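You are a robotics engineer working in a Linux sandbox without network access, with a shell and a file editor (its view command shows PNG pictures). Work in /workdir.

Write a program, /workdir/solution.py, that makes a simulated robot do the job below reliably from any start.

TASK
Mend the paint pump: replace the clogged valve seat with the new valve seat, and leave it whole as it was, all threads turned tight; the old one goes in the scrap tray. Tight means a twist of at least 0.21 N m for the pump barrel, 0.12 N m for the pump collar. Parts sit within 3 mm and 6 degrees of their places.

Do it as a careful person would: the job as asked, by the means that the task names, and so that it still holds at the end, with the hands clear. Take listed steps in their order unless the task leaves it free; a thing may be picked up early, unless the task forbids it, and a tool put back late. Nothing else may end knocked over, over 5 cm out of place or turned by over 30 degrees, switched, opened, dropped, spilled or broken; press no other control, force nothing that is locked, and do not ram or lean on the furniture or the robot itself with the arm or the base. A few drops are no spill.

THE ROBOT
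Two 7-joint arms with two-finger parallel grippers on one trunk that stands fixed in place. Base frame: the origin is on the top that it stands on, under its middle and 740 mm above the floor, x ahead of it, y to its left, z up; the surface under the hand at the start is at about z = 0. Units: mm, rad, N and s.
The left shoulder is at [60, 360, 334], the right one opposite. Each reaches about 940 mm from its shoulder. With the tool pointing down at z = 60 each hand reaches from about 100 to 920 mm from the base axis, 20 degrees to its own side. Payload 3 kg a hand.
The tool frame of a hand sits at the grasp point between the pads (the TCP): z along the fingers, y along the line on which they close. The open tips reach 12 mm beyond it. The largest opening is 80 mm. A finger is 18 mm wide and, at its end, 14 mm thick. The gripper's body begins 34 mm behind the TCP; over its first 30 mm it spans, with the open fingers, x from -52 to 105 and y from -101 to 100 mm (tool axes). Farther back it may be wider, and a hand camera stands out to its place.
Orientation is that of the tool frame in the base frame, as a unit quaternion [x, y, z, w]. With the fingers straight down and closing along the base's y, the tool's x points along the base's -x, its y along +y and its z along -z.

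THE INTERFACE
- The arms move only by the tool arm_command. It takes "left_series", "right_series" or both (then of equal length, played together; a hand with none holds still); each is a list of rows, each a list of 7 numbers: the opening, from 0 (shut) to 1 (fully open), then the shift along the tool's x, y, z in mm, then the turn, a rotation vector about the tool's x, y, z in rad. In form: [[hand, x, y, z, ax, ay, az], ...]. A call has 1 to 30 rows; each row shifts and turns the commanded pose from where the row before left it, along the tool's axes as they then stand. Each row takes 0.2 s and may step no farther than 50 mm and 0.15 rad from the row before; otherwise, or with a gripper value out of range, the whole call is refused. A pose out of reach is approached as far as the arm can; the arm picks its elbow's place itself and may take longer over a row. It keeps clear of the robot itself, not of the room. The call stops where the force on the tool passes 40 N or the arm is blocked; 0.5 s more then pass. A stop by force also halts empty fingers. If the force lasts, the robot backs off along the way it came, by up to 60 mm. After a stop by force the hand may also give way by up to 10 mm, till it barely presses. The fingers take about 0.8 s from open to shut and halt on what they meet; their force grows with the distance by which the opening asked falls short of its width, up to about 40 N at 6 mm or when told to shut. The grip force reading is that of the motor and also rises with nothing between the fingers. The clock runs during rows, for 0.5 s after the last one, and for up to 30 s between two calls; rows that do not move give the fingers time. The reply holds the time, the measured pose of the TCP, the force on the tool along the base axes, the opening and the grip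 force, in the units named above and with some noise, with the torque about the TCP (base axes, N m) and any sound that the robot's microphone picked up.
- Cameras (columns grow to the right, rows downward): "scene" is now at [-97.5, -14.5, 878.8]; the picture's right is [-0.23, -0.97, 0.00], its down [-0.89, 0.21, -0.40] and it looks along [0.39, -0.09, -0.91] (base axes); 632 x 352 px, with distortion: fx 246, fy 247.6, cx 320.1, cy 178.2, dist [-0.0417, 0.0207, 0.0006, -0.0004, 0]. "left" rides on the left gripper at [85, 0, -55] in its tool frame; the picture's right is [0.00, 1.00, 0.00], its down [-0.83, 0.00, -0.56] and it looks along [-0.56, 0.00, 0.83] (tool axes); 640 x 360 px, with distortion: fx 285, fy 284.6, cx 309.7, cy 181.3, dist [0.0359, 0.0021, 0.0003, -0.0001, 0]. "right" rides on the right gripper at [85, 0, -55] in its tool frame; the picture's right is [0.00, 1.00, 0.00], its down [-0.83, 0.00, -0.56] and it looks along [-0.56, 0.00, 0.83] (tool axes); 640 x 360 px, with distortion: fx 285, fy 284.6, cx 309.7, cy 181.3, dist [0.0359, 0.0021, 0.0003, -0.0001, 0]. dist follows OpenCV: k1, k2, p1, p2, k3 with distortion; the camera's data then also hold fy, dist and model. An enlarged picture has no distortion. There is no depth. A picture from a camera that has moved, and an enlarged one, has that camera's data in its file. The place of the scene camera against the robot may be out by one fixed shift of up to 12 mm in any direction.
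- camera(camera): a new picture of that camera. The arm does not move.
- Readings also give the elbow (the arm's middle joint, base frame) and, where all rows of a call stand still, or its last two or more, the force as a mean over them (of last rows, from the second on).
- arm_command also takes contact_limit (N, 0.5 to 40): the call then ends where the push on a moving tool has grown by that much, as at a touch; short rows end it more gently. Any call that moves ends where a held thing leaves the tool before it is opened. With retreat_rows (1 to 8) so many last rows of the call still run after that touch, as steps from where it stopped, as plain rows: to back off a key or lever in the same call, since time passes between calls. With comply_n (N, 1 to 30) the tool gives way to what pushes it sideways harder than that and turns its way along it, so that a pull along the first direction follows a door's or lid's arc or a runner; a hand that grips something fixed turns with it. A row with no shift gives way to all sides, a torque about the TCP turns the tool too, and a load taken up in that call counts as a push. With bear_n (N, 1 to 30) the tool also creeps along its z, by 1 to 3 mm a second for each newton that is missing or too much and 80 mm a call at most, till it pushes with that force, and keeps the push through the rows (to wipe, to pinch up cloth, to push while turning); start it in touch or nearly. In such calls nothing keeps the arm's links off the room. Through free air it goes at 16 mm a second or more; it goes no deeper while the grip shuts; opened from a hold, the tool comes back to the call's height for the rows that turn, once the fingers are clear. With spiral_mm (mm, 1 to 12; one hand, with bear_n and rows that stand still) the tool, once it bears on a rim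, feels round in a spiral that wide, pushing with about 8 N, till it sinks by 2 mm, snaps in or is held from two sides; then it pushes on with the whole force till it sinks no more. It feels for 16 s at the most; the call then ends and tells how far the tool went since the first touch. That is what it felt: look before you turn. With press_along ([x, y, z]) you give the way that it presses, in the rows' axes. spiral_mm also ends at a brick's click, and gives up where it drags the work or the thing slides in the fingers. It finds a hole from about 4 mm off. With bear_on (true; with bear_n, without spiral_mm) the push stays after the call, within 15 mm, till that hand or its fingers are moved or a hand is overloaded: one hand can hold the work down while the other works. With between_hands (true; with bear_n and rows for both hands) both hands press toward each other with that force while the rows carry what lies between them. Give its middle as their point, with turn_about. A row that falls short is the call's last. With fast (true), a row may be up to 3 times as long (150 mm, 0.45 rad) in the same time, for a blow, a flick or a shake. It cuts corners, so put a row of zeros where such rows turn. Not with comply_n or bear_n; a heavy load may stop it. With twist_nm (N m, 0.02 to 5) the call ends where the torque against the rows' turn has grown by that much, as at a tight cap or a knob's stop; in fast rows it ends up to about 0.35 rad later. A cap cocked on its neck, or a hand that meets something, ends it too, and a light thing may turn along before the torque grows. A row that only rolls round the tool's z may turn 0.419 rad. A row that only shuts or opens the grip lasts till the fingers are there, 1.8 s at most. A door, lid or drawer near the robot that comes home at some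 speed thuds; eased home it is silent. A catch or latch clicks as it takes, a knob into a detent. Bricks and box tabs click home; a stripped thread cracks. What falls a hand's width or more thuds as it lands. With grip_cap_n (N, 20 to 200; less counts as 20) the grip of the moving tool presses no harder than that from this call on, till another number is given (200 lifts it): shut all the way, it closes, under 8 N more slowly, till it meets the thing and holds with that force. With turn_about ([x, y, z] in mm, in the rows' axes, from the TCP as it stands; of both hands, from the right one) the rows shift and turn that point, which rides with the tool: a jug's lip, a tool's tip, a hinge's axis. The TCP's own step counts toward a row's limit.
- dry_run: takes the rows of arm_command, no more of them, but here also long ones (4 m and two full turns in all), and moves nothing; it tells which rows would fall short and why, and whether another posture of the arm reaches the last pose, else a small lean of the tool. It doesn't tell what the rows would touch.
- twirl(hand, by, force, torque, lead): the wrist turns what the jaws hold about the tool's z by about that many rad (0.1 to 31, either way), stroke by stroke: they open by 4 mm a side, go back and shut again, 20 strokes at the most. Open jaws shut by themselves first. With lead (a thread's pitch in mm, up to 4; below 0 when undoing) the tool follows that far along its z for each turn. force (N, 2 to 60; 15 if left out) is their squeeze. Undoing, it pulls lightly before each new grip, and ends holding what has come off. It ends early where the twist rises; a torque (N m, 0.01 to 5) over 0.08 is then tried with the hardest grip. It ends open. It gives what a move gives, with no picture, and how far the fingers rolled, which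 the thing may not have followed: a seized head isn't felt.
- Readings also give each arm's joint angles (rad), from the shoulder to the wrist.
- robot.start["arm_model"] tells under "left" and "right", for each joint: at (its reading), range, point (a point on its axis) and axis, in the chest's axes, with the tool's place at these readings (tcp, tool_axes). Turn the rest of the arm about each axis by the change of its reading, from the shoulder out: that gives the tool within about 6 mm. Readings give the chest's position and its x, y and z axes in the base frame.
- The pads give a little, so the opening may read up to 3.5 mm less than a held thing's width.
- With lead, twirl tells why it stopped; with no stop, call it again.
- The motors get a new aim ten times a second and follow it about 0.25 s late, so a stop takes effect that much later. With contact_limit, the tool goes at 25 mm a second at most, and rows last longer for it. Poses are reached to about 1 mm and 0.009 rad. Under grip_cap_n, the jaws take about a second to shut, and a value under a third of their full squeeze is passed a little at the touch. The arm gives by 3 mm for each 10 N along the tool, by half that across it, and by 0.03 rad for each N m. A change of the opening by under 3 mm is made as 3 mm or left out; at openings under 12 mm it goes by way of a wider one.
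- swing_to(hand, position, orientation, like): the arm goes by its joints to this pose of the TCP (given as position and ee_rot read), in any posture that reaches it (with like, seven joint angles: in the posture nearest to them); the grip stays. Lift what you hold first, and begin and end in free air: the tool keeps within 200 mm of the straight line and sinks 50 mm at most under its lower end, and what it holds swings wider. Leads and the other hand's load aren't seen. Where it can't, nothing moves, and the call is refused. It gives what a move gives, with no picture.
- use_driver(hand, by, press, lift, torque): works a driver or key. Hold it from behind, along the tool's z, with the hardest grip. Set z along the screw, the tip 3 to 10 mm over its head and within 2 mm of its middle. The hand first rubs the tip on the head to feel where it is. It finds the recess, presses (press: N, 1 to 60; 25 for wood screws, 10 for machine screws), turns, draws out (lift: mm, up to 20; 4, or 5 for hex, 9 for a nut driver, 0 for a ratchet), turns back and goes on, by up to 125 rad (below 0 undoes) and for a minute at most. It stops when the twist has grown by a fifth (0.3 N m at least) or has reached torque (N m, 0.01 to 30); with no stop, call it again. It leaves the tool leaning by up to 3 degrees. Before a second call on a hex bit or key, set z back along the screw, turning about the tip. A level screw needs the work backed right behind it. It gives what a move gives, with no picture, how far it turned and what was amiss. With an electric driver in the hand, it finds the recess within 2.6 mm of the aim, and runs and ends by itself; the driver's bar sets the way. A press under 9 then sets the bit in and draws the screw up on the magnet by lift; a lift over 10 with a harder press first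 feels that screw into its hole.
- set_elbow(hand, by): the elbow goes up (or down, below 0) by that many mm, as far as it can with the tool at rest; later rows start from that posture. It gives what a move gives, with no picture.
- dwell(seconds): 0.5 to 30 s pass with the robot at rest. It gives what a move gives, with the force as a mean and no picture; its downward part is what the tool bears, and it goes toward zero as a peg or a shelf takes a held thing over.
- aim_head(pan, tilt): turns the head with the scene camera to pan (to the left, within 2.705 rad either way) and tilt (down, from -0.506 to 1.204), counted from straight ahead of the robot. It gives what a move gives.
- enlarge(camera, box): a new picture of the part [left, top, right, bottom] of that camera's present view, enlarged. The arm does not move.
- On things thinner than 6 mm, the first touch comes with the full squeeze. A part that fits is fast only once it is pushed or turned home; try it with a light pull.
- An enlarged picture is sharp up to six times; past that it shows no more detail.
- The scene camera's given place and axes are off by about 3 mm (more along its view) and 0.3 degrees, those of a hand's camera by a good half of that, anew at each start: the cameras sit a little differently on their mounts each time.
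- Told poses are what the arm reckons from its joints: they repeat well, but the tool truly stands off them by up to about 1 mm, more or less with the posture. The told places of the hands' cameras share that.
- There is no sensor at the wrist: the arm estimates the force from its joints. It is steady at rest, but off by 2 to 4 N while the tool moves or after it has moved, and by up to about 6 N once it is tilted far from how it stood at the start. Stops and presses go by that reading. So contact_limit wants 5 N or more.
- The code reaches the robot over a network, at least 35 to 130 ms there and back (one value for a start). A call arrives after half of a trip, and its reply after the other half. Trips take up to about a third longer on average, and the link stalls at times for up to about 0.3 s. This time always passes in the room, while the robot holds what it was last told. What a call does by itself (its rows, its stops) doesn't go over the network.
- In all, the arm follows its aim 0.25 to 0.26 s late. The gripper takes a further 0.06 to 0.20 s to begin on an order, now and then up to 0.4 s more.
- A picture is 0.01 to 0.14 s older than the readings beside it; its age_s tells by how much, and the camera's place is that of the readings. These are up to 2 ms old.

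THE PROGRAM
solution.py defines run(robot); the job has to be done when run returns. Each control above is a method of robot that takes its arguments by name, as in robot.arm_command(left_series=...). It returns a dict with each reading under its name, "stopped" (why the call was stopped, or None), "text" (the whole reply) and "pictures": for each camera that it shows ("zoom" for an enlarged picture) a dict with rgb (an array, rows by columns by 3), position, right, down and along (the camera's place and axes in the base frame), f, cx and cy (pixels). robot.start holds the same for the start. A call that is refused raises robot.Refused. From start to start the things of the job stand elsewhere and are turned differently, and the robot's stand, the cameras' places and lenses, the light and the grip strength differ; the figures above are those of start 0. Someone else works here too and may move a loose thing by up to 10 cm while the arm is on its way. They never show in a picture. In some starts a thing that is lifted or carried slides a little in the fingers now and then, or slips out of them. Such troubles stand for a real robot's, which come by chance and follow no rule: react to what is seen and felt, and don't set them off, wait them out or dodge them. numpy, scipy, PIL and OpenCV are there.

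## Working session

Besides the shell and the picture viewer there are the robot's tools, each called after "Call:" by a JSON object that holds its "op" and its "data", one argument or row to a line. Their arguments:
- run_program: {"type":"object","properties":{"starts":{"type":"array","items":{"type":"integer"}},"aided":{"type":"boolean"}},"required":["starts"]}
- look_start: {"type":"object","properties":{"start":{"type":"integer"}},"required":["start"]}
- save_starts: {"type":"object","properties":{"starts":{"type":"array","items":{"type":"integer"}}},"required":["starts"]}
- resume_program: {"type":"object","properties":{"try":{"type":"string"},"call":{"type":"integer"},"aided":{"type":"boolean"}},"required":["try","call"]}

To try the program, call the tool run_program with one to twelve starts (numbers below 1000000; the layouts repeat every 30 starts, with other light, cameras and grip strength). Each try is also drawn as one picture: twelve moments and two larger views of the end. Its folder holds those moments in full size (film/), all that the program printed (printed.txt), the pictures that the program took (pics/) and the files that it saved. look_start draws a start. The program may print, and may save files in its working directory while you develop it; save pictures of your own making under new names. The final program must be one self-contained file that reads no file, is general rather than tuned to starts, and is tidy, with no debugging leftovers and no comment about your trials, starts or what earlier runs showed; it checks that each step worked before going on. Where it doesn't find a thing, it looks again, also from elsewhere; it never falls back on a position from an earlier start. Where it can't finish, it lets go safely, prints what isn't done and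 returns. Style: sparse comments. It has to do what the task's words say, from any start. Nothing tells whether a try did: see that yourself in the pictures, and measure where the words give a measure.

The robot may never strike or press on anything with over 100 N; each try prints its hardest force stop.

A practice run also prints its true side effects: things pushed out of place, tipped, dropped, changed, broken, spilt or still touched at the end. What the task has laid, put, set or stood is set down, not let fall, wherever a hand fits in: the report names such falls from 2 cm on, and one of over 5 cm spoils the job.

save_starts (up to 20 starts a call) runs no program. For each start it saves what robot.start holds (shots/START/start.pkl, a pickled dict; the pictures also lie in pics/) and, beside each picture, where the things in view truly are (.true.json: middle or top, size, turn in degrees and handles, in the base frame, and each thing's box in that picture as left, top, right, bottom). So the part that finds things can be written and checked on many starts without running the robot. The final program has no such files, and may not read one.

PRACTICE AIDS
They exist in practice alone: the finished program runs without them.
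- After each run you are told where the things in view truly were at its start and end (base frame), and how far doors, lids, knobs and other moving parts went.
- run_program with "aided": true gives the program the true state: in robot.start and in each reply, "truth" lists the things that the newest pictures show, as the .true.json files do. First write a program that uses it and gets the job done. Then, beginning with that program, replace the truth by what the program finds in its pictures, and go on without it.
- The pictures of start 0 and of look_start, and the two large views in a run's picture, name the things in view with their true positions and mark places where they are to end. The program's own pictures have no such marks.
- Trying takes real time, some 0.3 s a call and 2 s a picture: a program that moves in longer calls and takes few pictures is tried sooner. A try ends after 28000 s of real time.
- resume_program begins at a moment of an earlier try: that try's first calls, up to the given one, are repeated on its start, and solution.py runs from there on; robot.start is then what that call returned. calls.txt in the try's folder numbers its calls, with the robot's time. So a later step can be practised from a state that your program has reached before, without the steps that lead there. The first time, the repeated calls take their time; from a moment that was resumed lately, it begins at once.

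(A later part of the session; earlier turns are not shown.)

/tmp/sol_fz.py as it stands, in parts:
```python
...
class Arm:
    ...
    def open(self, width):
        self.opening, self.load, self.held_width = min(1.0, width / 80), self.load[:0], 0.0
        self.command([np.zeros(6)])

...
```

Call:
{"op": "run_program", "data": {
  "starts": [20,21,22,23,24,25,26,27,28,29],
  "aided": false
}}

```text
start 20: the program ran to its end; ended at 868 s after 558 calls; force stops 0; side effects: none; picture: runs/045_start20/film.png
truly, at the start (base frame, mm): valve seat middle [340.0, -36.0, 10.0], turned -24.0 degrees; pump barrel middle [350.0, 100.0, 178.0], turned -90.0 degrees; pump collar middle [350.0, 100.0, 222.0], turned -90.0 degrees; pump head middle [350.0, 79.0, 270.0], turned -90.0 degrees; pump scrap top [268.0, -204.0, 4.0], turned -100.0 degrees; leaflet middle [578.0, -182.0, 133.0], turned -82.0 degrees; easel back leg middle [953.0, 301.0, 553.0], turned to -0.0 degrees (shut 0.0, open 30.0); table easel middle [966.0, 448.0, 605.0], turned 175.0 degrees
truly, at the end (base frame, mm): pump plunger middle [353.0, 102.0, 236.0], turned -96.0 degrees; pump barrel middle [352.0, 102.0, 178.0], turned 53.0 degrees; pump collar middle [352.0, 102.0, 222.0], turned 53.0 degrees; pump head middle [350.0, 81.0, 270.0], turned -96.0 degrees; clogged valve seat middle [266.0, -207.0, 14.0], turned -120.0 degrees; pump scrap top [268.0, -204.0, 4.0], turned -100.0 degrees
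truly, parts that move: easel back leg turns from 0 (shut) to 30 (open) degrees: -0 at the start, -0 to -0 on the way, -0 at the end
Done: the new seat is fitted, the threads are tight and the old seat is in the tray.

start 21: the program ran to its end; ended at 880 s after 627 calls; force stops 0; side effects: none; picture: runs/045_start21/film.png
truly, at the start (base frame, mm): valve seat middle [349.0, 25.0, 10.0], turned 75.0 degrees; pump barrel middle [350.0, 150.0, 178.0], turned -90.0 degrees; pump collar middle [350.0, 150.0, 222.0], turned -90.0 degrees; pump head middle [350.0, 129.0, 270.0], turned -90.0 degrees; pump scrap top [378.0, -183.0, 4.0], turned -122.0 degrees; leaflet middle [609.0, -67.0, 133.0], turned -96.0 degrees; paint tub middle [350.0, 150.0, 72.0], turned -90.0 degrees; scrap tray middle [378.0, -183.0, 14.0], turned -122.0 degrees
truly, at the end (base frame, mm): pump plunger middle [351.0, 153.0, 236.0], turned -96.0 degrees; pump barrel middle [351.0, 153.0, 178.0], turned 50.0 degrees; pump collar middle [351.0, 153.0, 222.0], turned 50.0 degrees; pump head middle [349.0, 132.0, 270.0], turned -96.0 degrees; clogged valve seat middle [375.0, -188.0, 14.0], turned -101.0 degrees; pump scrap top [378.0, -183.0, 4.0], turned -122.0 degrees
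Done: the new seat is fitted, the threads are tight and the old seat is in the tray.

start 22: the program ran to its end; ended at 906 s after 606 calls; force stops 0; side effects: none; picture: runs/045_start22/film.png
truly, at the start (base frame, mm): valve seat middle [318.0, -128.0, 10.0], turned 11.0 degrees; pump barrel middle [250.0, 100.0, 178.0], turned -90.0 degrees; pump collar middle [250.0, 100.0, 222.0], turned -90.0 degrees; pump head middle [250.0, 79.0, 270.0], turned -90.0 degrees; pump scrap top [121.0, -174.0, 4.0], turned -114.0 degrees; leaflet middle [509.0, -19.0, 133.0], turned -93.0 degrees; paint tub middle [250.0, 100.0, 72.0], turned -90.0 degrees
truly, at the end (base frame, mm): pump plunger middle [254.0, 105.0, 236.0], turned -106.0 degrees; pump barrel middle [254.0, 105.0, 178.0], turned 40.0 degrees; pump collar middle [254.0, 105.0, 222.0], turned 40.0 degrees; pump head middle [248.0, 86.0, 270.0], turned -106.0 degrees; clogged valve seat middle [121.0, -171.0, 14.0], turned -31.0 degrees; pump scrap top [121.0, -174.0, 4.0], turned -114.0 degrees
Done: the new seat is fitted, the threads are tight and the old seat is in the tray.

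start 23: the program ran to its end; ended at 1186 s after 795 calls; force stops 0; side effects: none; picture: runs/045_start23/film.png
truly, at the start (base frame, mm): valve seat middle [183.0, -18.0, 10.0], turned -99.0 degrees; pump barrel middle [200.0, 100.0, 178.0], turned -90.0 degrees; pump collar middle [200.0, 100.0, 222.0], turned -90.0 degrees; pump head middle [200.0, 79.0, 270.0], turned -90.0 degrees; pump scrap top [153.0, -145.0, 4.0], turned -110.0 degrees; leaflet middle [449.0, 15.0, 133.0], turned -92.0 degrees; easel back leg middle [803.0, 301.0, 553.0], turned to -0.0 degrees (shut 0.0, open 30.0); table easel middle [816.0, 448.0, 605.0], turned 175.0 degrees
truly, at the end (base frame, mm): pump plunger middle [202.0, 101.0, 236.0], turned -105.0 degrees; pump barrel middle [203.0, 101.0, 178.0], turned -42.0 degrees; pump collar middle [203.0, 101.0, 222.0], turned -42.0 degrees; pump head middle [197.0, 81.0, 270.0], turned -105.0 degrees; clogged valve seat middle [155.0, -143.0, 14.0], turned 108.0 degrees; pump scrap top [153.0, -145.0, 4.0], turned -110.0 degrees
truly, parts that move: easel back leg turns from 0 (shut) to 30 (open) degrees: -0 at the start, -0 to -0 on the way, -0 at the end
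Done: the new seat is fitted, the threads are tight and the old seat is in the tray.

start 24: the program ran to its end; ended at 1055 s after 656 calls; force stops 0; side effects: none; picture: runs/045_start24/film.png
truly, at the start (base frame, mm): valve seat middle [126.0, 29.0, 10.0], turned 91.0 degrees; pump barrel middle [250.0, 150.0, 178.0], turned -90.0 degrees; pump collar middle [250.0, 150.0, 222.0], turned -90.0 degrees; pump head middle [250.0, 129.0, 270.0], turned -90.0 degrees; pump scrap top [130.0, -175.0, 4.0], turned -73.0 degrees; leaflet middle [483.0, 65.0, 133.0], turned -95.0 degrees; easel back leg middle [853.0, 351.0, 553.0], turned to -0.0 degrees (shut 0.0, open 30.0); table easel middle [866.0, 498.0, 605.0], turned 175.0 degrees
truly, at the end (base frame, mm): pump plunger middle [250.0, 152.0, 236.0], turned -98.0 degrees; pump barrel middle [250.0, 152.0, 178.0], turned 45.0 degrees; pump collar middle [250.0, 152.0, 222.0], turned 45.0 degrees; pump head middle [247.0, 131.0, 270.0], turned -98.0 degrees; clogged valve seat middle [124.0, -177.0, 14.0], turned 45.0 degrees; pump scrap top [130.0, -174.0, 4.0], turned -73.0 degrees
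truly, parts that move: easel back leg turns from 0 (shut) to 30 (open) degrees: -0 at the start, -0 to -0 on the way, -0 at the end
Done: the new seat is fitted, the threads are tight and the old seat is in the tray.

start 25: the program ran to its end; ended at 871 s after 585 calls; force stops 0; side effects: none; picture: runs/045_start25/film.png
truly, at the start (base frame, mm): valve seat middle [156.0, 57.0, 10.0], turned 146.0 degrees; pump barrel middle [300.0, 100.0, 178.0], turned -90.0 degrees; pump collar middle [300.0, 100.0, 222.0], turned -90.0 degrees; pump head middle [300.0, 79.0, 270.0], turned -90.0 degrees; pump scrap top [279.0, -152.0, 4.0], turned -72.0 degrees; table easel middle [916.0, 448.0, 605.0], turned 175.0 degrees; easel back leg middle [903.0, 300.0, 553.0], turned to -0.0 degrees (shut 0.0, open 30.0); leaflet middle [542.0, -1.0, 133.0], turned -100.0 degrees; paint tub middle [300.0, 100.0, 72.0], turned -90.0 degrees
truly, at the end (base frame, mm): pump plunger middle [303.0, 103.0, 236.0], turned -97.0 degrees; pump barrel middle [303.0, 103.0, 178.0], turned 46.0 degrees; pump collar middle [303.0, 103.0, 222.0], turned 46.0 degrees; pump head middle [300.0, 83.0, 270.0], turned -97.0 degrees; clogged valve seat middle [279.0, -151.0, 14.0], turned -110.0 degrees; pump scrap top [279.0, -152.0, 4.0], turned -72.0 degrees
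truly, parts that move: easel back leg turns from 0 (shut) to 30 (open) degrees: -0 at the start, -0 to -0 on the way, -0 at the end
Done: the new seat is fitted, the threads are tight and the old seat is in the tray.

start 26: the program ran to its end; ended at 1031 s after 683 calls; force stops 0; side effects: none; picture: runs/045_start26/film.png
truly, at the start (base frame, mm): valve seat middle [131.0, 62.0, 10.0], turned 4.0 degrees; pump barrel middle [250.0, 100.0, 178.0], turned -90.0 degrees; pump collar middle [250.0, 100.0, 222.0], turned -90.0 degrees; pump head middle [250.0, 79.0, 270.0], turned -90.0 degrees; pump scrap top [242.0, -111.0, 4.0], turned 0.0 degrees; leaflet middle [481.0, 13.0, 133.0], turned -101.0 degrees; easel back leg middle [853.0, 300.0, 553.0], turned to -0.0 degrees (shut 0.0, open 30.0)
truly, at the end (base frame, mm): pump plunger middle [250.0, 100.0, 236.0], turned -95.0 degrees; pump barrel middle [250.0, 100.0, 178.0], turned 52.0 degrees; pump collar middle [250.0, 100.0, 222.0], turned 52.0 degrees; pump head middle [248.0, 80.0, 270.0], turned -95.0 degrees; clogged valve seat middle [245.0, -109.0, 14.0], turned 137.0 degrees; pump scrap top [242.0, -111.0, 4.0], turned 0.0 degrees
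truly, parts that move: easel back leg turns from 0 (shut) to 30 (open) degrees: -0 at the start, -0 to -0 on the way, -0 at the end
Done: the new seat is fitted, the threads are tight and the old seat is in the tray.

start 27: the program ran to its end; ended at 1052 s after 708 calls; force stops 0; side effects: none; picture: runs/045_start27/film.png
truly, at the start (base frame, mm): valve seat middle [187.0, 22.0, 10.0], turned -12.0 degrees; pump barrel middle [300.0, 50.0, 178.0], turned -90.0 degrees; pump collar middle [300.0, 50.0, 222.0], turned -90.0 degrees; pump head middle [300.0, 29.0, 270.0], turned -90.0 degrees; pump scrap top [308.0, -169.0, 4.0], turned 171.0 degrees; leaflet middle [568.0, -152.0, 133.0], turned -91.0 degrees; easel back leg middle [903.0, 251.0, 553.0], turned to -0.0 degrees (shut 0.0, open 30.0)
truly, at the end (base frame, mm): pump plunger middle [299.0, 48.0, 236.0], turned -101.0 degrees; pump barrel middle [299.0, 48.0, 178.0], turned 45.0 degrees; pump collar middle [299.0, 48.0, 222.0], turned 45.0 degrees; pump head middle [295.0, 28.0, 270.0], turned -101.0 degrees; clogged valve seat middle [307.0, -174.0, 14.0], turned -94.0 degrees; pump scrap top [308.0, -169.0, 4.0], turned 171.0 degrees
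truly, parts that move: easel back leg turns from 0 (shut) to 30 (open) degrees: -0 at the start, -0 to -0 on the way, -0 at the end
Done: the new seat is fitted, the threads are tight and the old seat is in the tray.

start 28: the program ran to its end; ended at 811 s after 526 calls; force stops 0; side effects: none; picture: runs/045_start28/film.png
truly, at the start (base frame, mm): valve seat middle [189.0, 62.0, 10.0], turned 97.0 degrees; pump barrel middle [300.0, 150.0, 178.0], turned -90.0 degrees; pump collar middle [300.0, 150.0, 222.0], turned -90.0 degrees; pump head middle [300.0, 129.0, 270.0], turned -90.0 degrees; pump scrap top [184.0, -112.0, 4.0], turned -82.0 degrees; leaflet middle [569.0, -50.0, 133.0], turned -90.0 degrees
truly, at the end (base frame, mm): pump plunger middle [304.0, 154.0, 236.0], turned -101.0 degrees; pump barrel middle [304.0, 155.0, 178.0], turned 40.0 degrees; pump collar middle [304.0, 155.0, 222.0], turned 40.0 degrees; pump head middle [300.0, 134.0, 270.0], turned -101.0 degrees; clogged valve seat middle [180.0, -112.0, 14.0], turned -90.0 degrees; pump scrap top [184.0, -112.0, 4.0], turned -82.0 degrees
Done: the new seat is fitted, the threads are tight and the old seat is in the tray.

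start 29: the program ran to its end; ended at 871 s after 593 calls; force stops 0; side effects: none; picture: runs/045_start29/film.png
truly, at the start (base frame, mm): valve seat middle [218.0, -19.0, 10.0], turned 36.0 degrees; pump barrel middle [350.0, 150.0, 178.0], turned -90.0 degrees; pump collar middle [350.0, 150.0, 222.0], turned -90.0 degrees; pump head middle [350.0, 129.0, 270.0], turned -90.0 degrees; pump scrap top [363.0, -169.0, 4.0], turned -88.0 degrees; leaflet middle [603.0, -4.0, 133.0], turned -88.0 degrees; paint tub middle [350.0, 150.0, 72.0], turned -90.0 degrees
truly, at the end (base frame, mm): pump plunger middle [350.0, 149.0, 236.0], turned -101.0 degrees; pump barrel middle [350.0, 149.0, 178.0], turned 45.0 degrees; pump collar middle [350.0, 149.0, 222.0], turned 45.0 degrees; pump head middle [346.0, 129.0, 270.0], turned -101.0 degrees; clogged valve seat middle [365.0, -172.0, 14.0], turned -104.0 degrees; pump scrap top [363.0, -169.0, 4.0], turned -88.0 degrees
Done: the new seat is fitted, the threads are tight and the old seat is in the tray.
```

View /workdir/runs/045_start23/film.png

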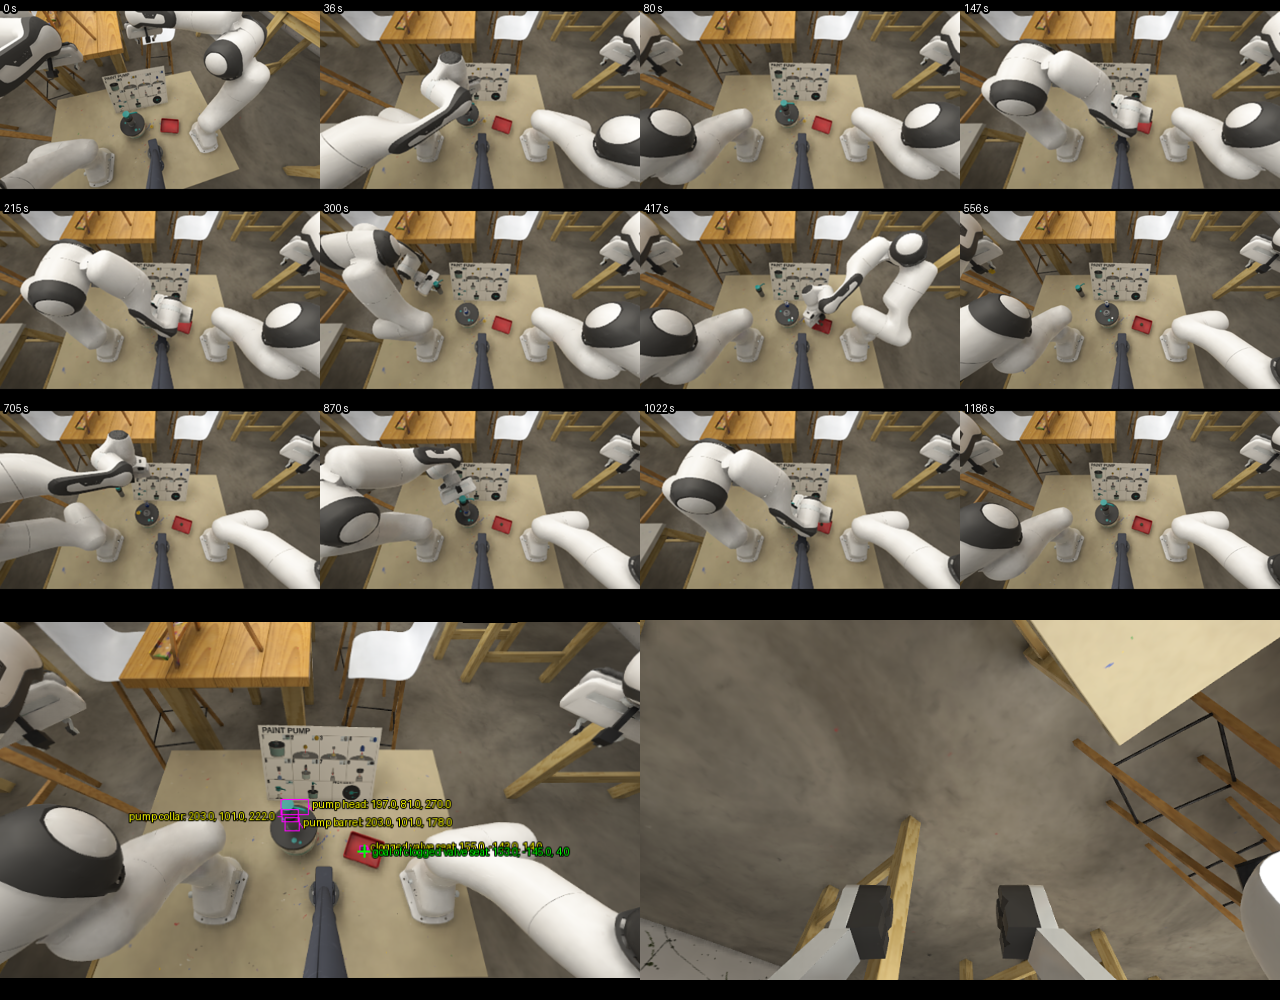

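```bash
cd /workdir && head -5 runs/045_start23/calls.txt | cut -c1-220; for s in 20 21 22 23 24 25 26 27 28 29; do echo "== $s: dwell $(grep -c dwell runs/045_start$s/calls.txt)  swing $(grep -c swing_to runs/045_start$s/calls.txt) head $(grep -c aim_head runs/045_start$s/calls.txt)"; grep -n -i "dwell" runs/045_start$s/calls.txt | cut -c1-140 | head -5; done; ls runs/045_start23/pics | wc -l
```

```text
1 0.1 s camera
2 0.2 s camera
3 0.3 s dry_run
4 3.1 s arm_command
5 4.1 s dwell
== 20: dwell 165  swing 1 head 1
5:5 5.0 s dwell
8:8 10.5 s dwell
16:16 22.3 s dwell
20:20 26.8 s dwell
24:24 31.5 s dwell
== 21: dwell 184  swing 1 head 1
5:5 4.0 s dwell
8:8 10.3 s dwell
16:16 21.3 s dwell
20:20 25.4 s dwell
24:24 29.8 s dwell
== 22: dwell 174  swing 0 head 1
5:5 4.2 s dwell
8:8 10.3 s dwell
16:16 21.8 s dwell
20:20 25.9 s dwell
24:24 30.3 s dwell
== 23: dwell 223  swing 0 head 3
5:5 4.1 s dwell
8:8 10.5 s dwell
16:16 22.4 s dwell
20:20 26.6 s dwell
24:24 31.0 s dwell
== 24: dwell 189  swing 1 head 2
5:5 3.9 s dwell
8:8 10.7 s dwell
16:16 22.5 s dwell
20:20 26.9 s dwell
24:24 31.6 s dwell
== 25: dwell 171  swing 1 head 1
5:5 4.0 s dwell
8:8 10.6 s dwell
16:16 21.6 s dwell
20:20 25.8 s dwell
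24:24 30.1 s dwell
== 26: dwell 204  swing 0 head 2
5:5 3.5 s dwell
8:8 10.0 s dwell
16:16 21.4 s dwell
20:20 25.7 s dwell
24:24 30.1 s dwell
== 27: dwell 204  swing 0 head 3
5:5 5.4 s dwell
8:8 10.9 s dwell
16:16 22.6 s dwell
20:20 27.0 s dwell
24:24 31.6 s dwell
== 28: dwell 151  swing 0 head 1
5:5 3.3 s dwell
8:8 10.1 s dwell
16:16 21.3 s dwell
20:20 25.6 s dwell
24:24 30.1 s dwell
== 29: dwell 176  swing 0 head 1
5:5 4.7 s dwell
8:8 11.2 s dwell
16:16 22.6 s dwell
20:20 27.0 s dwell
24:24 31.6 s dwell
238
```

```bash
cd /workdir && for s in 23 24 26 27; do echo "== $s"; grep -n aim_head runs/045_start$s/calls.txt; grep -v -E " (dwell|camera|enlarge|dry_run|arm_command|swing_to|aim_head)$" runs/045_start$s/calls.txt | cut -c1-200 | head -30; done; ls runs/045_start23/pics | head -8; cat runs/045_start23/printed.txt; cat dev/mont.py
```

```text
== 23
9:9 11.7 s aim_head
372:372 556.3 s aim_head
437:437 665.5 s aim_head
== 24
9:9 11.8 s aim_head
300:300 523.7 s aim_head
== 26
9:9 11.1 s aim_head
296:296 512.8 s aim_head
== 27
9:9 12.0 s aim_head
306:306 491.4 s aim_head
486:486 708.8 s aim_head
000_left.json
000_left.png
000_right.json
000_right.png
000_scene.json
000_scene.png
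001_left.json
001_left.png
Done: the new seat is fitted, the threads are tight and the old seat is in the tray.
import sys,glob
from PIL import Image, ImageDraw
out=sys.argv[1]; cols=int(sys.argv[2]); fs=sys.argv[3:]
ims=[Image.open(f).convert('RGB') for f in fs]
w=max(i.size[0] for i in ims); h=max(i.size[1] for i in ims)
rows=(len(ims)+cols-1)//cols
W=Image.new('RGB',(w*cols,h*rows))
for k,(i,f) in enumerate(zip(ims,fs)):
    W.paste(i,((k%cols)*w,(k//cols)*h)); ImageDraw.Draw(W).text(((k%cols)*w+3,(k//cols)*h+3),f.split('/')[-1],fill=(255,0,255))
if W.size[0]>1920: W=W.resize((1920,int(W.size[1]*1920/W.size[0])),Image.LANCZOS)
W.save(out)
```

```bash
cd /workdir && cat dev/p6_world.py
```

```text
SIDES = np.arange(24) * TAU / 24


class Part:
    """A part of the pump, with its foot at `level` when fitted.

    It is held by the stretch `band` of its height, where it is `width` wide. It can rest at the `tilts`,
    and shows its `colour` on the stretch `mark`.
    """

    def __init__(self, name, solid, level, band, width, tilts, colour=None, mark=None):
        self.name, self.solid, self.level, self.band, self.width = name, solid, level, band, width
        self.tilts, self.colour, self.mark = np.radians(tilts), colour, mark or (0, solid.height)
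        self.body, self.fitted, self.last_seen = None, True, np.zeros(3)

    def forget(self):
        if self.body:
            self.last_seen = self.body.foot
        self.body, self.fitted = None, False

    def likeness(self, view, body):
        score = view.match(body)[0]
        if self.colour:
            across = disc(0.7 * self.solid.radius, 2) @ body.axes.T
            inner = np.vstack([body.at(h) + across for h in np.linspace(*self.mark, 5)])
            own, other = view.mask(self.colour), view.mask(*set(PAINTS) - {self.colour})
            score *= np.clip(view.sample(own - other, inner).mean() / 0.4, 0, 1)
        return max(score, 0)

    def credit(self, view, body):
        """A sterner score, for a pose that is only a guess."""
        score = np.sqrt(self.likeness(view, body) * view.sharpness(body))
        if not self.colour:
            score *= 1 - view.sample(view.mask(*PAINTS), (body.skin() + body.middle()) / 2).mean()
        return score * min(view.sees(body.skin(), body.solid).mean() / 0.8, 1)

    def guesses(self, view, point, radius, leaning=False):
        """Scores and resting poses with the mark near a point of the ground, the best first."""
        step, pivot, tries, found = np.clip(radius / 10, 1, 2.5), np.mean(self.mark), [], []
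        shifts, spread = disc(radius, step), [1.5, 1.5, 0.15 if leaning else 1e-4, 0.15, 0.4]
        view.blockers = [b for b in view.blockers if b is not self.body]
        for tilt in np.arange(0.25, self.tilts.max(), 0.25) if leaning else self.tilts:
            solid, rolls = (COIL, (0.5, 1.6, 2.6)) if self.solid is SPRING and tilt > 0.9 else (self.solid, (0,))
            headings = np.arange(0, TAU, min(0.26, 9 / solid.height)) if np.sin(tilt) > 0.1 else (0,)
            for angles in product([tilt], headings, rolls):
                scores = view.match(resting(solid, pivot, point, *angles), shifts, 0.4 * step)
                tries.append((scores.max() + (len(headings) == 1), solid, shifts[scores.argmax()], angles))
        for _, solid, shift, angles in best_first(tries)[:12 if self.colour else 28]:
            def posed(x):
                return resting(solid, pivot, point + shift + [*x[:2], 0], *(angles + x[2:]))

            body = posed(fit(lambda x: [(view, posed(x))], spread, (step, step, 0.7, 0.45, 0.35)))
            found.append((self.credit(view, body), body))
        LOG('   identify', self.name, point, [(round(np.degrees(lean(b.axes))), round(s, 2)) for s, b in best_first(found)[:4]])  # debug
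        return best_first(found)

    def cross_check(self, views, guess):
        """Scores for a pose from the first picture: as it is, and free to lie on something else."""
        level, leaning = place(views[1], guess, 2.5)[0], np.abs(self.tilts - lean(guess.axes)).min() > 0.01
        yield (self.credit(views[0], guess) + self.credit(views[1], level)) / 2 - 0.04 * leaning, level
        shifts = np.arange(-12, 30, 0.7)[:, None] * unit(views[0].eye - guess.middle())
        guess = guess.moved(shifts[views[1].match(guess, shifts, 0.5).argmax()])

        def posed(x):
            return guess.moved(x[:3], x[3:], self.solid.height / 2)

        body = posed(fit(lambda x: [(v, posed(x)) for v in views], [1.5] * 3 + [0.15] * 3, (2, 1.5, 1, 0.7, 0.5, 0.35)))
        if body.skin()[:, 2].min() > -2:
            yield np.mean([self.credit(view, body) for view in views]) - 0.04, body


class Workplace:
    """Where things are, and the ways to find that out."""

    def __init__(self, robot):
        self.robot = robot
        self.arms = [Arm(robot, name) for name in ('left', 'right')]
        self.scene = Camera(robot, 'scene')
        self.tub, self.tub_place, self.tray, self.leaflet, self.bare = None, None, None, [], None
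        self.bounds, self.tub_aside = [MAST, TABLE], False
        self.painted, self.yaw, self.nozzle, self.first_nozzle = None, 0.0, None, None
        self.old = Part('old seat', SEAT, 136, (12.3, 19), 18, (0, 58, 90, 112, 180), BROWN)
        self.new = Part('new seat', SEAT, 136, (12.3, 19), 18, (0, 58, 90, 112, 180), YELLOW)
        self.poppet = Part('poppet', POPPET, 150, (7.3, 16), 15, (0, 90, 180))
        self.cage = Part('cage', CAGE, 147, (13.8, 25.5), 25, (0, 90, 180), BLUE)
        self.spring = Part('spring', SPRING, 174, (12, 29), 20, (0, 90))
        self.barrel = Part('barrel', BARREL, BOSS, (56, 78), 38, (0, 90), TEAL, (104, 132))
        self.head = Part('head', HEAD, 256, (5, 23), 36, (0,))
        self.parts = [self.barrel, self.head, self.old, self.new, self.cage, self.spring, self.poppet]
        self.new.fitted = False

    def home(self, part):
        return Body(part.solid, self.tub.at(part.level))

    def fit_in(self, *parts):
        for part in parts:
            part.body, part.fitted = self.home(part), True

    def set_tub(self, foot):
        before, self.tub = self.tub, Body(TUB, foot)
        for part in self.parts:
            if part.fitted:
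                self.fit_in(part)
            elif part.body and part.body.foot[2] > LID - 5:
                part.body = part.body.moved(foot - before.foot)

    def set_loose_barrel(self, body):
        self.barrel.body, self.head.body = body, Body(HEAD, body.at(SUNK), body.axes)

    def stack_top(self):
        return max([NECK] + [p.level + p.solid.height for p in self.parts if p.fitted])

    def ground(self, point):
        """The point of the neck, the lid, the tray or the table under a point."""
        out = norm((point - self.tub.foot)[:2])
        if out < 79:
            return at_height(point, LID if out > 16 else self.stack_top())
        return at_height(point, TRAY_FLOOR * self.in_tray(at_height(point, 10)))

    def in_tray(self, point):
        return bool(self.tray) and tray_slab(*self.tray).gap(point) < -2

    def spout(self):
        if self.head.body and self.head.body.upright() and self.nozzle is not None:
            return [Slab([(0, 60), (-5, 5), (6, 24)], self.head.body.foot, turn(UP * self.nozzle))]
        return []

    def things(self, *but):
        things = [Body(BASE, arm.base) for arm in self.arms] + STAND + self.leaflet
        things += [part.body for part in self.parts if part.body and part not in but]
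        if self.tub:
            things += [self.tub, Body(POT, self.tub.foot)]
        if self.tray:
            things += [tray_slab(*self.tray, (x, y, (0, 28))) for x, y in (
                ((-65, 65), (47, 50)), ((-65, 65), (-50, -47)), ((62, 65), (-50, 50)), ((-65, -62), (-50, 50)))]
        return things if self.head in but else things + self.spout()

    def obstacles(self, arm, *but):
        """What is in an arm's way while the other one rests."""
        return self.things(*but) + self.bounds + [a.at_rest for a in self.arms if a is not arm]

    def withdraw(self, *arms):
        """Bring arms to rest, and their elbows back up if they have strayed."""
        for arm in arms:
            if norm(arm.p - arm.rest[:3]) > 20:
                others = [a.bulk(a.joints) for a in self.arms if a is not arm]
                if not arm.travel(arm.rest, self.things() + self.bounds + others):
                    if arm.nudge(UP * max(450 - arm.p[2], 1), 10, contact_limit=15):
                        raise Failed(f'the {arm.name} arm finds no way back')
                    arm.swing_to_rest()
                elif not -1 < arm.joints[2] < 0.1:
                    with suppress(self.robot.Refused):
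                        arm.swing_to_rest()

    def reach(self, arm, pose):
        """Go to a pose if there is a clear way."""
        self.withdraw(*(a for a in self.arms if a is not arm))
        there = arm.travel(pose, self.obstacles(arm))
        if not there and abs(arm.joints[2]) > 1:
            self.withdraw(arm)
            return arm.travel(pose, self.obstacles(arm))
        return there

    def travel(self, arm, pose):
        if not self.reach(arm, pose):
            raise Failed(f'the {arm.name} arm finds no clear way')

    def look(self, arm, point, radius):
        """A picture by an arm's camera, or by the scene camera if there is no arm."""
        view = arm.look(point, radius) if arm else self.scene.enlarge(point, radius)
        view.blockers += self.things()
        return view

    def overview(self):
        return self.look(None, np.array([330.0, 0, 0]), 480)

    def vantage(self, point, distances, *but, unlike=None):
        """Bring a hand camera to where it has a free view of a point; gives that arm, or None."""
        things, target, options = self.things(*but), point + disc(12, 6), []
        for arm, distance, side, tilt in product(self.arms, distances, SIDES[::2], (0, 0.3)):
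            axes, lens = tool_down(side, tilt), arm.camera.frame
            eye = point - axes @ lens.axes[:, 2] * distance
            pose = pose_at(eye - axes @ lens.eye, side, tilt)
            hidden = np.any([thing.hides(target, eye) for thing in things], 0).mean()
            effort = norm(pose[:3] - arm.p) / 200 + abs(wrap(side - arm.pose[3])) / 2
            alike = unlike is not None and unit(eye - point) @ unit(unlike - point) > 0.8
            options.append((-30 * hidden - 12 * alike - distance / 25 - 8 * tilt - effort, arm, pose))
        for _, arm, pose in best_first(options):
            if arm.room([pose], arm.hull(80), self.obstacles(arm)) > 25 and self.reach(arm, pose):
                return arm
        return None

    def inspect(self, point, radius, *but, unlike=None):
        arm = self.vantage(point, np.array([150, 220, 320, 420]) + radius, *but, unlike=unlike)
        return self.look(arm, point, radius)

    def survey(self):
        """Find the pump, and measure the cameras against it."""
        whole = TUB.carrying(BARREL, BOSS).carrying(HEAD, self.head.level)
        close = self.spot_tub(whole)
        seen = self.tub.foot
        views = [view for arm in self.arms for view in self.calibrate(arm, whole)]
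        self.tub_place = self.tub.foot
        shift = self.scene.mount + np.r_[(self.tub.foot - seen) @ close.told_axes, 0, 0, 0]
        self.scene.mount = shift + fit(lambda x: [(close.remount(shift + x), Body(whole, self.tub.foot))],
                                       [4, 4, 8, 0.003, 0.003, 0.003], (3, 2, 1.5, 1, 1))
        self.scene.set_white([close.remount(self.scene.mount)], self.tub)
        self.nozzle = self.first_nozzle = nozzle_heading(views, self.head.body)
        LOG('scene mount', self.scene.mount, 'nozzle', self.nozzle)  # debug
        if self.nozzle is None:
            raise Failed('the nozzle is not in sight')
        for view in views:
            view.blockers += self.things()
        self.painted = sum(lid_paint(view, self.tub) for view in views) > 0
        self.new.last_seen = self.tub.foot

    def spot_tub(self, solid):
        """Find the tub with the scene camera; gives a close picture of it."""
        self.withdraw(*self.arms)
        for pan, tilt in ((0, 1.1), (0.5, 1.0), (-0.5, 1.0), (0, 0.8)):
            self.robot.aim_head(pan=pan, tilt=tilt)
            self.scene.take_frame()
            LOG.tag = 'wide'  # debug
            foot = find_tub(self.overview())
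            if foot is not None:
                close = self.scene.enlarge(foot + UP * 170, 120)
                before = self.tub
                self.set_tub(place(close, Body(solid, foot), 20)[0].foot)
                if before is None or norm(self.tub.foot - before.foot) > 20 and not self.tub_aside:
                    self.tub_place = self.tub.foot
                if before is None:
                    # The arms keep out of the room behind the work.
                    self.bounds.append(Slab([(400, 2000), (-2000, 2000), (0, 2000)], self.tub.foot))
                return close
        raise Failed('the tub is not in sight')

    def calibrate(self, arm, whole):
        """Fit the camera's seat on its mount to pictures of the pump from all round."""
        middle = bearing(self.tub.foot - arm.base) - np.sign(arm.lines[0][2]) * arm.limits[6].mean()
        views = []
        for turned, back, z, tilt in ((-2.3, 0, 325, 0), (-0.8, -40, 370, 0), (0.8, 0, 325, 0.5), (2.3, 0, 325, 0)):
            side = middle + turned
            if self.reach(arm, pose_at(self.tub.at(z) + back * toward(side), side, tilt)):
                LOG.tag = 'cal'  # debug
                views.append(arm.look(self.tub.at(200), 85))
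        if len(views) < 2:
            raise Failed(f'the {arm.name} hand cannot look at the pump')
        pump = Body(whole, np.mean([place(view, Body(whole, self.tub.foot), 25)[0].foot for view in views], 0))
        x = fit(lambda x: [(view.remount(x[:6]), pump.moved([*x[6:], 0])) for view in views],
                [2, 2, 3, 0.004, 0.004, 0.004, 3, 3], (4, 3, 2, 1.2, 0.8, 0.5, 0.5))
        pump = pump.moved([*x[6:], 0])
        LOG('cal', arm.name, x[:3], 1000 * x[3:6], pump.foot, np.array([v.remount(x[:6]).match(pump)[0] for v in views]))  # debug
        if min(view.remount(x[:6]).match(pump)[0] for view in views) < 0.35:
            raise Failed('the pump does not look as it should')
        arm.camera.mount = x[:6]
        self.set_tub(pump.foot)
        arm.camera.set_white(views, self.tub)
        arm.centre_fingers()
        return views

    def find_furniture(self):
        self.withdraw(*self.arms)
        self.tray, self.leaflet = None, []
        LOG.tag = 'wide'  # debug
        self.bare = self.overview()
        leaflet = find_leaflet(self.bare)
        self.leaflet = leaflet_slabs(*leaflet) if leaflet else []
        self.tray = next(filter(None, (find_tray(view) for _, view in self.lookouts(self.tub.foot))), None)
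        LOG('leaflet', leaflet, 'tray', self.tray)  # debug
        if self.tray is None:
            raise Failed('the scrap tray is not in sight')

    def sight_tub(self, view, radius=5):
        tub, score = place(view, self.tub, radius)
        LOG('   tub', tub.foot[:2], round(score, 2), LOG.truth('paint tub'))  # debug
        if score < 0.4:
            raise Failed('the tub is not where it was')
        self.set_tub(tub.foot)

    def sight_yaw(self, view):
        """How far the tub has turned since it was last seen."""
        yaw = lid_turn(self.painted, lid_paint(view, self.tub))
        if yaw is None:
            raise Failed('the paint on the lid is not in sight')
        change, self.yaw = wrap(yaw - self.yaw), yaw
        return change

    def sight_nozzle(self):
        """How far the head is turned from the way it pointed on the tub."""
        self.nozzle = None
        LOG.tag = 'nozzle'  # debug
        arm = self.vantage(self.tub.at(240), (230, 270), *self.parts)
        view = self.look(arm, self.tub.at(215), 95)
        self.sight_tub(view, 8)
        head, score = on_axis(view, self.head.body, np.arange(-3, 3.1, 0.5), 1.0)
        self.nozzle = nozzle_heading([view], head)
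        if self.nozzle is None or score < 0.35:
            raise Failed('the head is not as it should be')
        view.blockers += self.spout()
        self.sight_yaw(view)
        LOG('   nozzle', np.degrees([self.nozzle, self.yaw, self.first_nozzle]), head.foot - self.tub.foot, round(score, 2), LOG.truth('pump head'))  # debug
        return wrap(self.nozzle - self.yaw - self.first_nozzle)

    def lookouts(self, near):
        """Pictures of more and more of the ground, from `near` outward, each with the arm that took it."""
        def covered(view, points):
            return np.all([view.sees(points + way) for way in 9 * ring(4)], 0)

        self.withdraw(*self.arms)
        whole = self.overview()
        yield None, whole
        spots = np.array([self.ground(p) + UP * 12 for p in grid((-140, 760, 20), (-650, 700, 20), (0, 1))])
        spots = spots[np.min([thing.gap(spots) for thing in self.things()], 0) > 9]
        for _ in range(30):
            if not len(spots):
                return
            point = spots[np.linalg.norm(spots - self.ground(near), axis=1).argmin()]
            arm = None if covered(whole, point[None]) else self.vantage(point, (270, 350))
            if arm is None:
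                self.withdraw(*self.arms)
            LOG.tag = 'lookout'  # debug
            view = self.look(arm, point, 125)
            yield arm, view
            spots = spots[~covered(view, spots) & (np.linalg.norm(spots - point, axis=1) > 35)]

    def patches(self, view, part):
        """Points of the ground where the picture has a patch that might be the part, the likeliest first."""
        size = 2 * part.solid.radius * view.scale(view.on_level(view.size / 2, 0))
        hint = view.blots(part.colour, size) if part.colour else view.clutter(size)
        peaks = np.argwhere((hint > 0.15) & (hint >= cv2.dilate(hint, np.ones((int(size) + 1,) * 2))))
        for row, column in sorted(peaks, key=lambda p: -hint[tuple(p)]):
            for level, height in product((self.stack_top(), LID, 0), (115, 20) if part is self.barrel else (10,)):
                point = view.on_level((column, row), level + height)
                ground = self.ground(point)
                if (abs(ground[2] - level) < 9 and -150 < point[0] < 760 and abs(point[1]) < 700
                        and view.sees(point + disc(6, 3)).mean() > 0.6):
                    self.hint = hint[row, column]  # debug
                    yield ground

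    def search(self, part):
        """Find a loose part; gives a close picture of it."""
        size, tried = 20 + part.solid.height, []
        for arm, view in self.lookouts(part.last_seen):
            found = []
            for point in islice((p for p in self.patches(view, part) if all(norm(p - t) > 18 for t in tried)), 6):
                LOG.tag = 'search ' + part.name  # debug
                found.append(part.guesses(self.look(arm, point + UP * size / 4, size), point, size / 3.5)[0])
                if found[-1][0] > 0.6:
                    break
            for score, part.body in best_first(found)[:2]:
                if score > 0.3:
                    tried.append(self.ground(part.body.at(np.mean(part.mark))))
                    close = self.examine(part, tried[-1], 0.8 * size)
                    if close:
                        return close
            part.body = None
        raise Failed(f'the {part.name} is not to be found')

    def examine(self, part, point, radius):
        """Settle a guessed pose by a close picture, or by two if one leaves doubt; gives the last, or None."""
        LOG.tag = 'inspect ' + part.name  # debug
        views = [self.inspect(part.body.middle(), radius, part)]
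        found = part.guesses(views[0], point, 15)
        if 0.2 < found[0][0] < 0.6:
            found = found[:10] + part.guesses(views[0], point, 15, leaning=True)[:4]
            part.body = best_first(found)[0][1]
            views.append(self.inspect(part.body.middle(), radius, part, unlike=views[0].eye))
            views[1].blockers.remove(part.body)
            found = best_first(chain(*(part.cross_check(views, guess) for _, guess in found)))
        score, part.body = found[0]
        LOG('found' if score > 0.33 else 'not it', part.name, part.body.middle(), [(round(np.degrees(lean(b.axes))), round(s, 2)) for s, b in found[:5]], LOG.part(part))  # debug
        return views[-1] if score > 0.33 else None

    def sight_parked(self, view):
        body, score = place(view, self.barrel.body, 24)
        LOG('   parked', body.foot, round(score, 2), LOG.truth('pump barrel', 'pump head'))  # debug
        if score < (0.5 if body.upright() else 0.35):
            self.barrel.forget()
            self.head.forget()
            raise Failed('the barrel is not where it was')
        self.set_loose_barrel(body)
        if body.upright():
            self.nozzle = nozzle_heading([view], self.head.body) or self.nozzle
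            LOG('   nozzle', self.nozzle and np.degrees(self.nozzle))  # debug

    def sight_stack(self, view, parts):
        """Look, from the top down, whether these parts are in their places on the tub's neck."""
        covered = False
        for part in reversed(parts):
            view.blockers = [b for b in view.blockers if getattr(b, 'solid', None) is not part.solid]
            if not covered:
                body, _ = on_axis(view, self.home(part), np.arange(0, 16, 0.5), 0.8)
                score, sunk = part.likeness(view, body), norm((body.foot - self.home(part).foot) * [1, 1, 0.65]) < 3
                LOG('   stack', part.name, body.foot - self.home(part).foot, np.degrees(lean(body.axes)).round(), round(score, 2), LOG.part(part))  # debug
                part.body, part.fitted = Body(part.solid, body.foot), sunk
                if score < 0.45:
                    part.forget()
                else:
                    view.blockers.append(part.body)
                covered = part.fitted and part is not self.spring

    def take_stock(self):
        """Look afresh at what is on the tub's neck."""
        self.withdraw(*self.arms)
        if self.barrel.body is None or self.barrel.fitted:
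            view = self.scene.enlarge(self.tub.at(190), 90)
            _, score = on_axis(view, self.home(self.barrel), np.arange(0, 12, 0.5), 1.0)
            LOG('   barrel on the tub', score)  # debug
            if score > 0.4:
                self.fit_in(self.barrel, self.head)
                self.sight_nozzle()
            else:
                self.barrel.forget()
                self.head.forget()
                self.nozzle = None
                self.sight_parked(self.search(self.barrel))
        if not self.barrel.fitted:
            LOG.tag = 'stock'  # debug
            view = self.inspect(self.tub.at(165), 55, *(p for p in self.parts if p.fitted))
            self.sight_tub(view, 8)
            seat = self.old if self.old.fitted or self.old.body is None else self.new
            stack = [p for p in (seat, self.poppet, self.cage, self.spring) if p.fitted or p.body is None]
            self.sight_stack(view, stack)

    def find_lost(self):
        for part in self.parts:
            if part is self.spring and part.body is None and self.cage.body.upright():
                LOG.tag = 'spring on cage'  # debug
                body = Body(SPRING, self.cage.body.at(part.level - self.cage.level))
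                body, score = place(self.inspect(body.middle(), 40, self.cage), body, 2.5)
                part.body = body if score > 0.45 else None
                LOG('   spring on the cage', score)  # debug
            if part.body is None:
                self.search(part)

    def lid_spots(self):
        others = [p.body.middle() for p in self.parts if p.body and not p.fitted]
        gaps = [(min([90, *(norm(s - o) for o in others)]), s) for s in self.tub.at(LID) + 54 * ring(8)]
        return [(0.05 * gap, spot) for gap, spot in gaps if gap > 45]

    def bare_spots(self, margin):
        """Patches of table with nothing near them, the handiest first."""
        spots = grid((140, 640, 30), (-420, 481, 30), (0.0, 1))
        things = self.things() + [Body(POT, self.tub_place)]
        spots = spots[np.min([thing.gap(spots + UP * 15) for thing in things], 0) > margin]
        wanted = [self.tray[0], *(p.body.foot for p in self.parts[2:] if p.body and p.body.foot[2] < 60)]
        crowding = sum(np.maximum(berth - np.linalg.norm(spots[:, None] - points, axis=2).min(1), 0)
                       for berth, points in ((260, wanted), (350, [arm.base for arm in self.arms])))
        colour = np.median(self.bare.sample(self.bare.rgb, disc(200, 15) + self.tub.foot), 0)
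        for spot in spots[np.argsort(np.linalg.norm(spots - self.tub.foot, axis=1) + 2 * crowding)]:
            patch = spot + disc(50, 10)
            tone = np.log((self.bare.sample(self.bare.rgb, patch) + 5) / (colour + 5))
            if np.mean((np.ptp(tone, axis=1) < 0.12) & (np.abs(tone[:, 1]) < 0.3) & self.bare.sees(patch + UP)) > 0.9:
                yield spot

    def table_spots(self):
        return [(0.0, spot) for spot in islice(self.bare_spots(130), 0, 16, 4)]
```

```bash
cd /workdir && cat > dev/before.py <<'E'
import sys,glob,subprocess
run=sys.argv[1]
calls=[l.split() for l in open(f'runs/{run}/calls.txt')]
pics=sorted(glob.glob(f'runs/{run}/pics/*.png'))
print(len(pics),'pics',sum(c[3] in('camera','enlarge') for c in calls),'picture calls', pics[3:7], pics[-1])
heads=[i for i,c in enumerate(calls) if c[3]=='aim_head'][1:]
for h in heads:
    print(' '.join(f'{c[1]}:{c[3][:3]}' for c in calls[h-24:h+1]), '| pictures before:', sum(c[3] in('camera','enlarge') for c in calls[:h]))
E
for s in 23 24 26 27; do echo == $s; python3 dev/before.py 045_start$s; done
```

```text
== 23
119 pics 116 picture calls ['runs/045_start23/pics/001_left.png', 'runs/045_start23/pics/002_right.png', 'runs/045_start23/pics/011_scene.png', 'runs/045_start23/pics/012_zoom.png'] runs/045_start23/pics/847_zoom.png
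523.8:arm 524.8:dwe 525.6:arm 526.7:dwe 527.4:arm 528.5:dwe 529.3:arm 530.7:arm 531.9:arm 533.0:arm 533.8:arm 534.9:dwe 534.9:enl 535.9:arm 536.9:dwe 538.5:arm 539.8:arm 541.2:arm 543.2:dwe 546.6:arm 546.8:dry 553.4:arm 554.2:arm 555.2:dwe 556.3:aim | pictures before: 53
631.5:arm 632.5:dwe 633.3:arm 634.4:dwe 635.5:arm 636.6:dwe 636.7:enl 637.9:arm 639.1:arm 639.6:dry 645.1:arm 646.2:dwe 647.0:arm 648.1:dwe 649.1:arm 650.1:dwe 650.2:enl 651.2:arm 653.2:dwe 655.8:arm 656.0:dry 662.6:arm 663.3:arm 664.4:dwe 665.5:aim | pictures before: 66
== 24
96 pics 93 picture calls ['runs/045_start24/pics/001_left.png', 'runs/045_start24/pics/002_right.png', 'runs/045_start24/pics/011_scene.png', 'runs/045_start24/pics/012_zoom.png'] runs/045_start24/pics/705_zoom.png
477.5:arm 478.6:dwe 478.9:dry 485.6:arm 487.0:arm 488.1:dwe 489.3:arm 490.4:dwe 490.6:enl 493.3:arm 494.4:dwe 495.6:arm 500.1:arm 501.1:arm 502.7:arm 503.8:dwe 503.9:enl 506.1:dwe 510.2:arm 513.0:arm 513.2:dry 519.8:arm 521.5:arm 522.6:dwe 523.7:aim | pictures before: 44
== 26
98 pics 95 picture calls ['runs/045_start26/pics/001_left.png', 'runs/045_start26/pics/002_right.png', 'runs/045_start26/pics/011_scene.png', 'runs/045_start26/pics/012_zoom.png'] runs/045_start26/pics/732_zoom.png
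471.8:arm 472.9:dwe 473.8:arm 475.0:dwe 475.0:enl 477.7:arm 478.8:dwe 479.5:arm 480.6:dwe 481.4:arm 482.4:dwe 483.9:arm 490.4:arm 491.4:arm 493.0:arm 494.0:dwe 494.1:enl 496.3:dwe 500.3:arm 503.0:arm 503.2:dry 509.8:arm 510.7:arm 511.7:dwe 512.8:aim | pictures before: 44
== 27
114 pics 111 picture calls ['runs/045_start27/pics/001_left.png', 'runs/045_start27/pics/002_right.png', 'runs/045_start27/pics/012_scene.png', 'runs/045_start27/pics/013_zoom.png'] runs/045_start27/pics/759_zoom.png
439.4:enl 448.7:dry 451.9:arm 453.0:dwe 454.0:arm 455.1:dwe 455.2:enl 457.9:arm 459.0:dwe 460.5:arm 467.1:arm 469.1:arm 470.1:arm 471.7:arm 472.8:dwe 472.9:enl 475.1:dwe 479.1:arm 481.9:arm 482.1:dry 487.3:arm 488.4:dwe 489.2:arm 490.3:dwe 491.4:aim | pictures before: 49
678.0:dwe 678.1:enl 678.6:dry 681.5:arm 682.6:dwe 683.5:arm 684.6:dwe 684.8:enl 686.9:arm 688.0:dwe 689.6:arm 690.8:dwe 690.9:enl 692.4:arm 693.6:arm 693.8:dry 696.8:arm 697.9:dwe 698.0:enl 700.4:dwe 701.8:arm 702.0:dry 706.6:arm 707.7:dwe 708.8:aim | pictures before: 82
```

```bash
cd /workdir && pick(){ ls runs/045_start$1/pics/*.png | sed -n "$(( $2 + 3 - $3 + 1 )),$(( $2 + 3 ))p"; }; python3 dev/mont.py /tmp/m1.png 4 $(pick 24 44 4) $(pick 26 44 4) $(pick 27 49 4) && python3 dev/mont.py /tmp/m2.png 4 $(pick 23 53 4) $(pick 23 66 4) $(pick 27 82 4) && python3 -c "
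from PIL import Image
for f in ('/tmp/m1.png','/tmp/m2.png'):
    i=Image.open(f); print(i.size); i.resize((1400,int(i.size[1]*1400/i.size[0]))).save(f)"
```

```text
(1920, 805)
(1920, 805)
```

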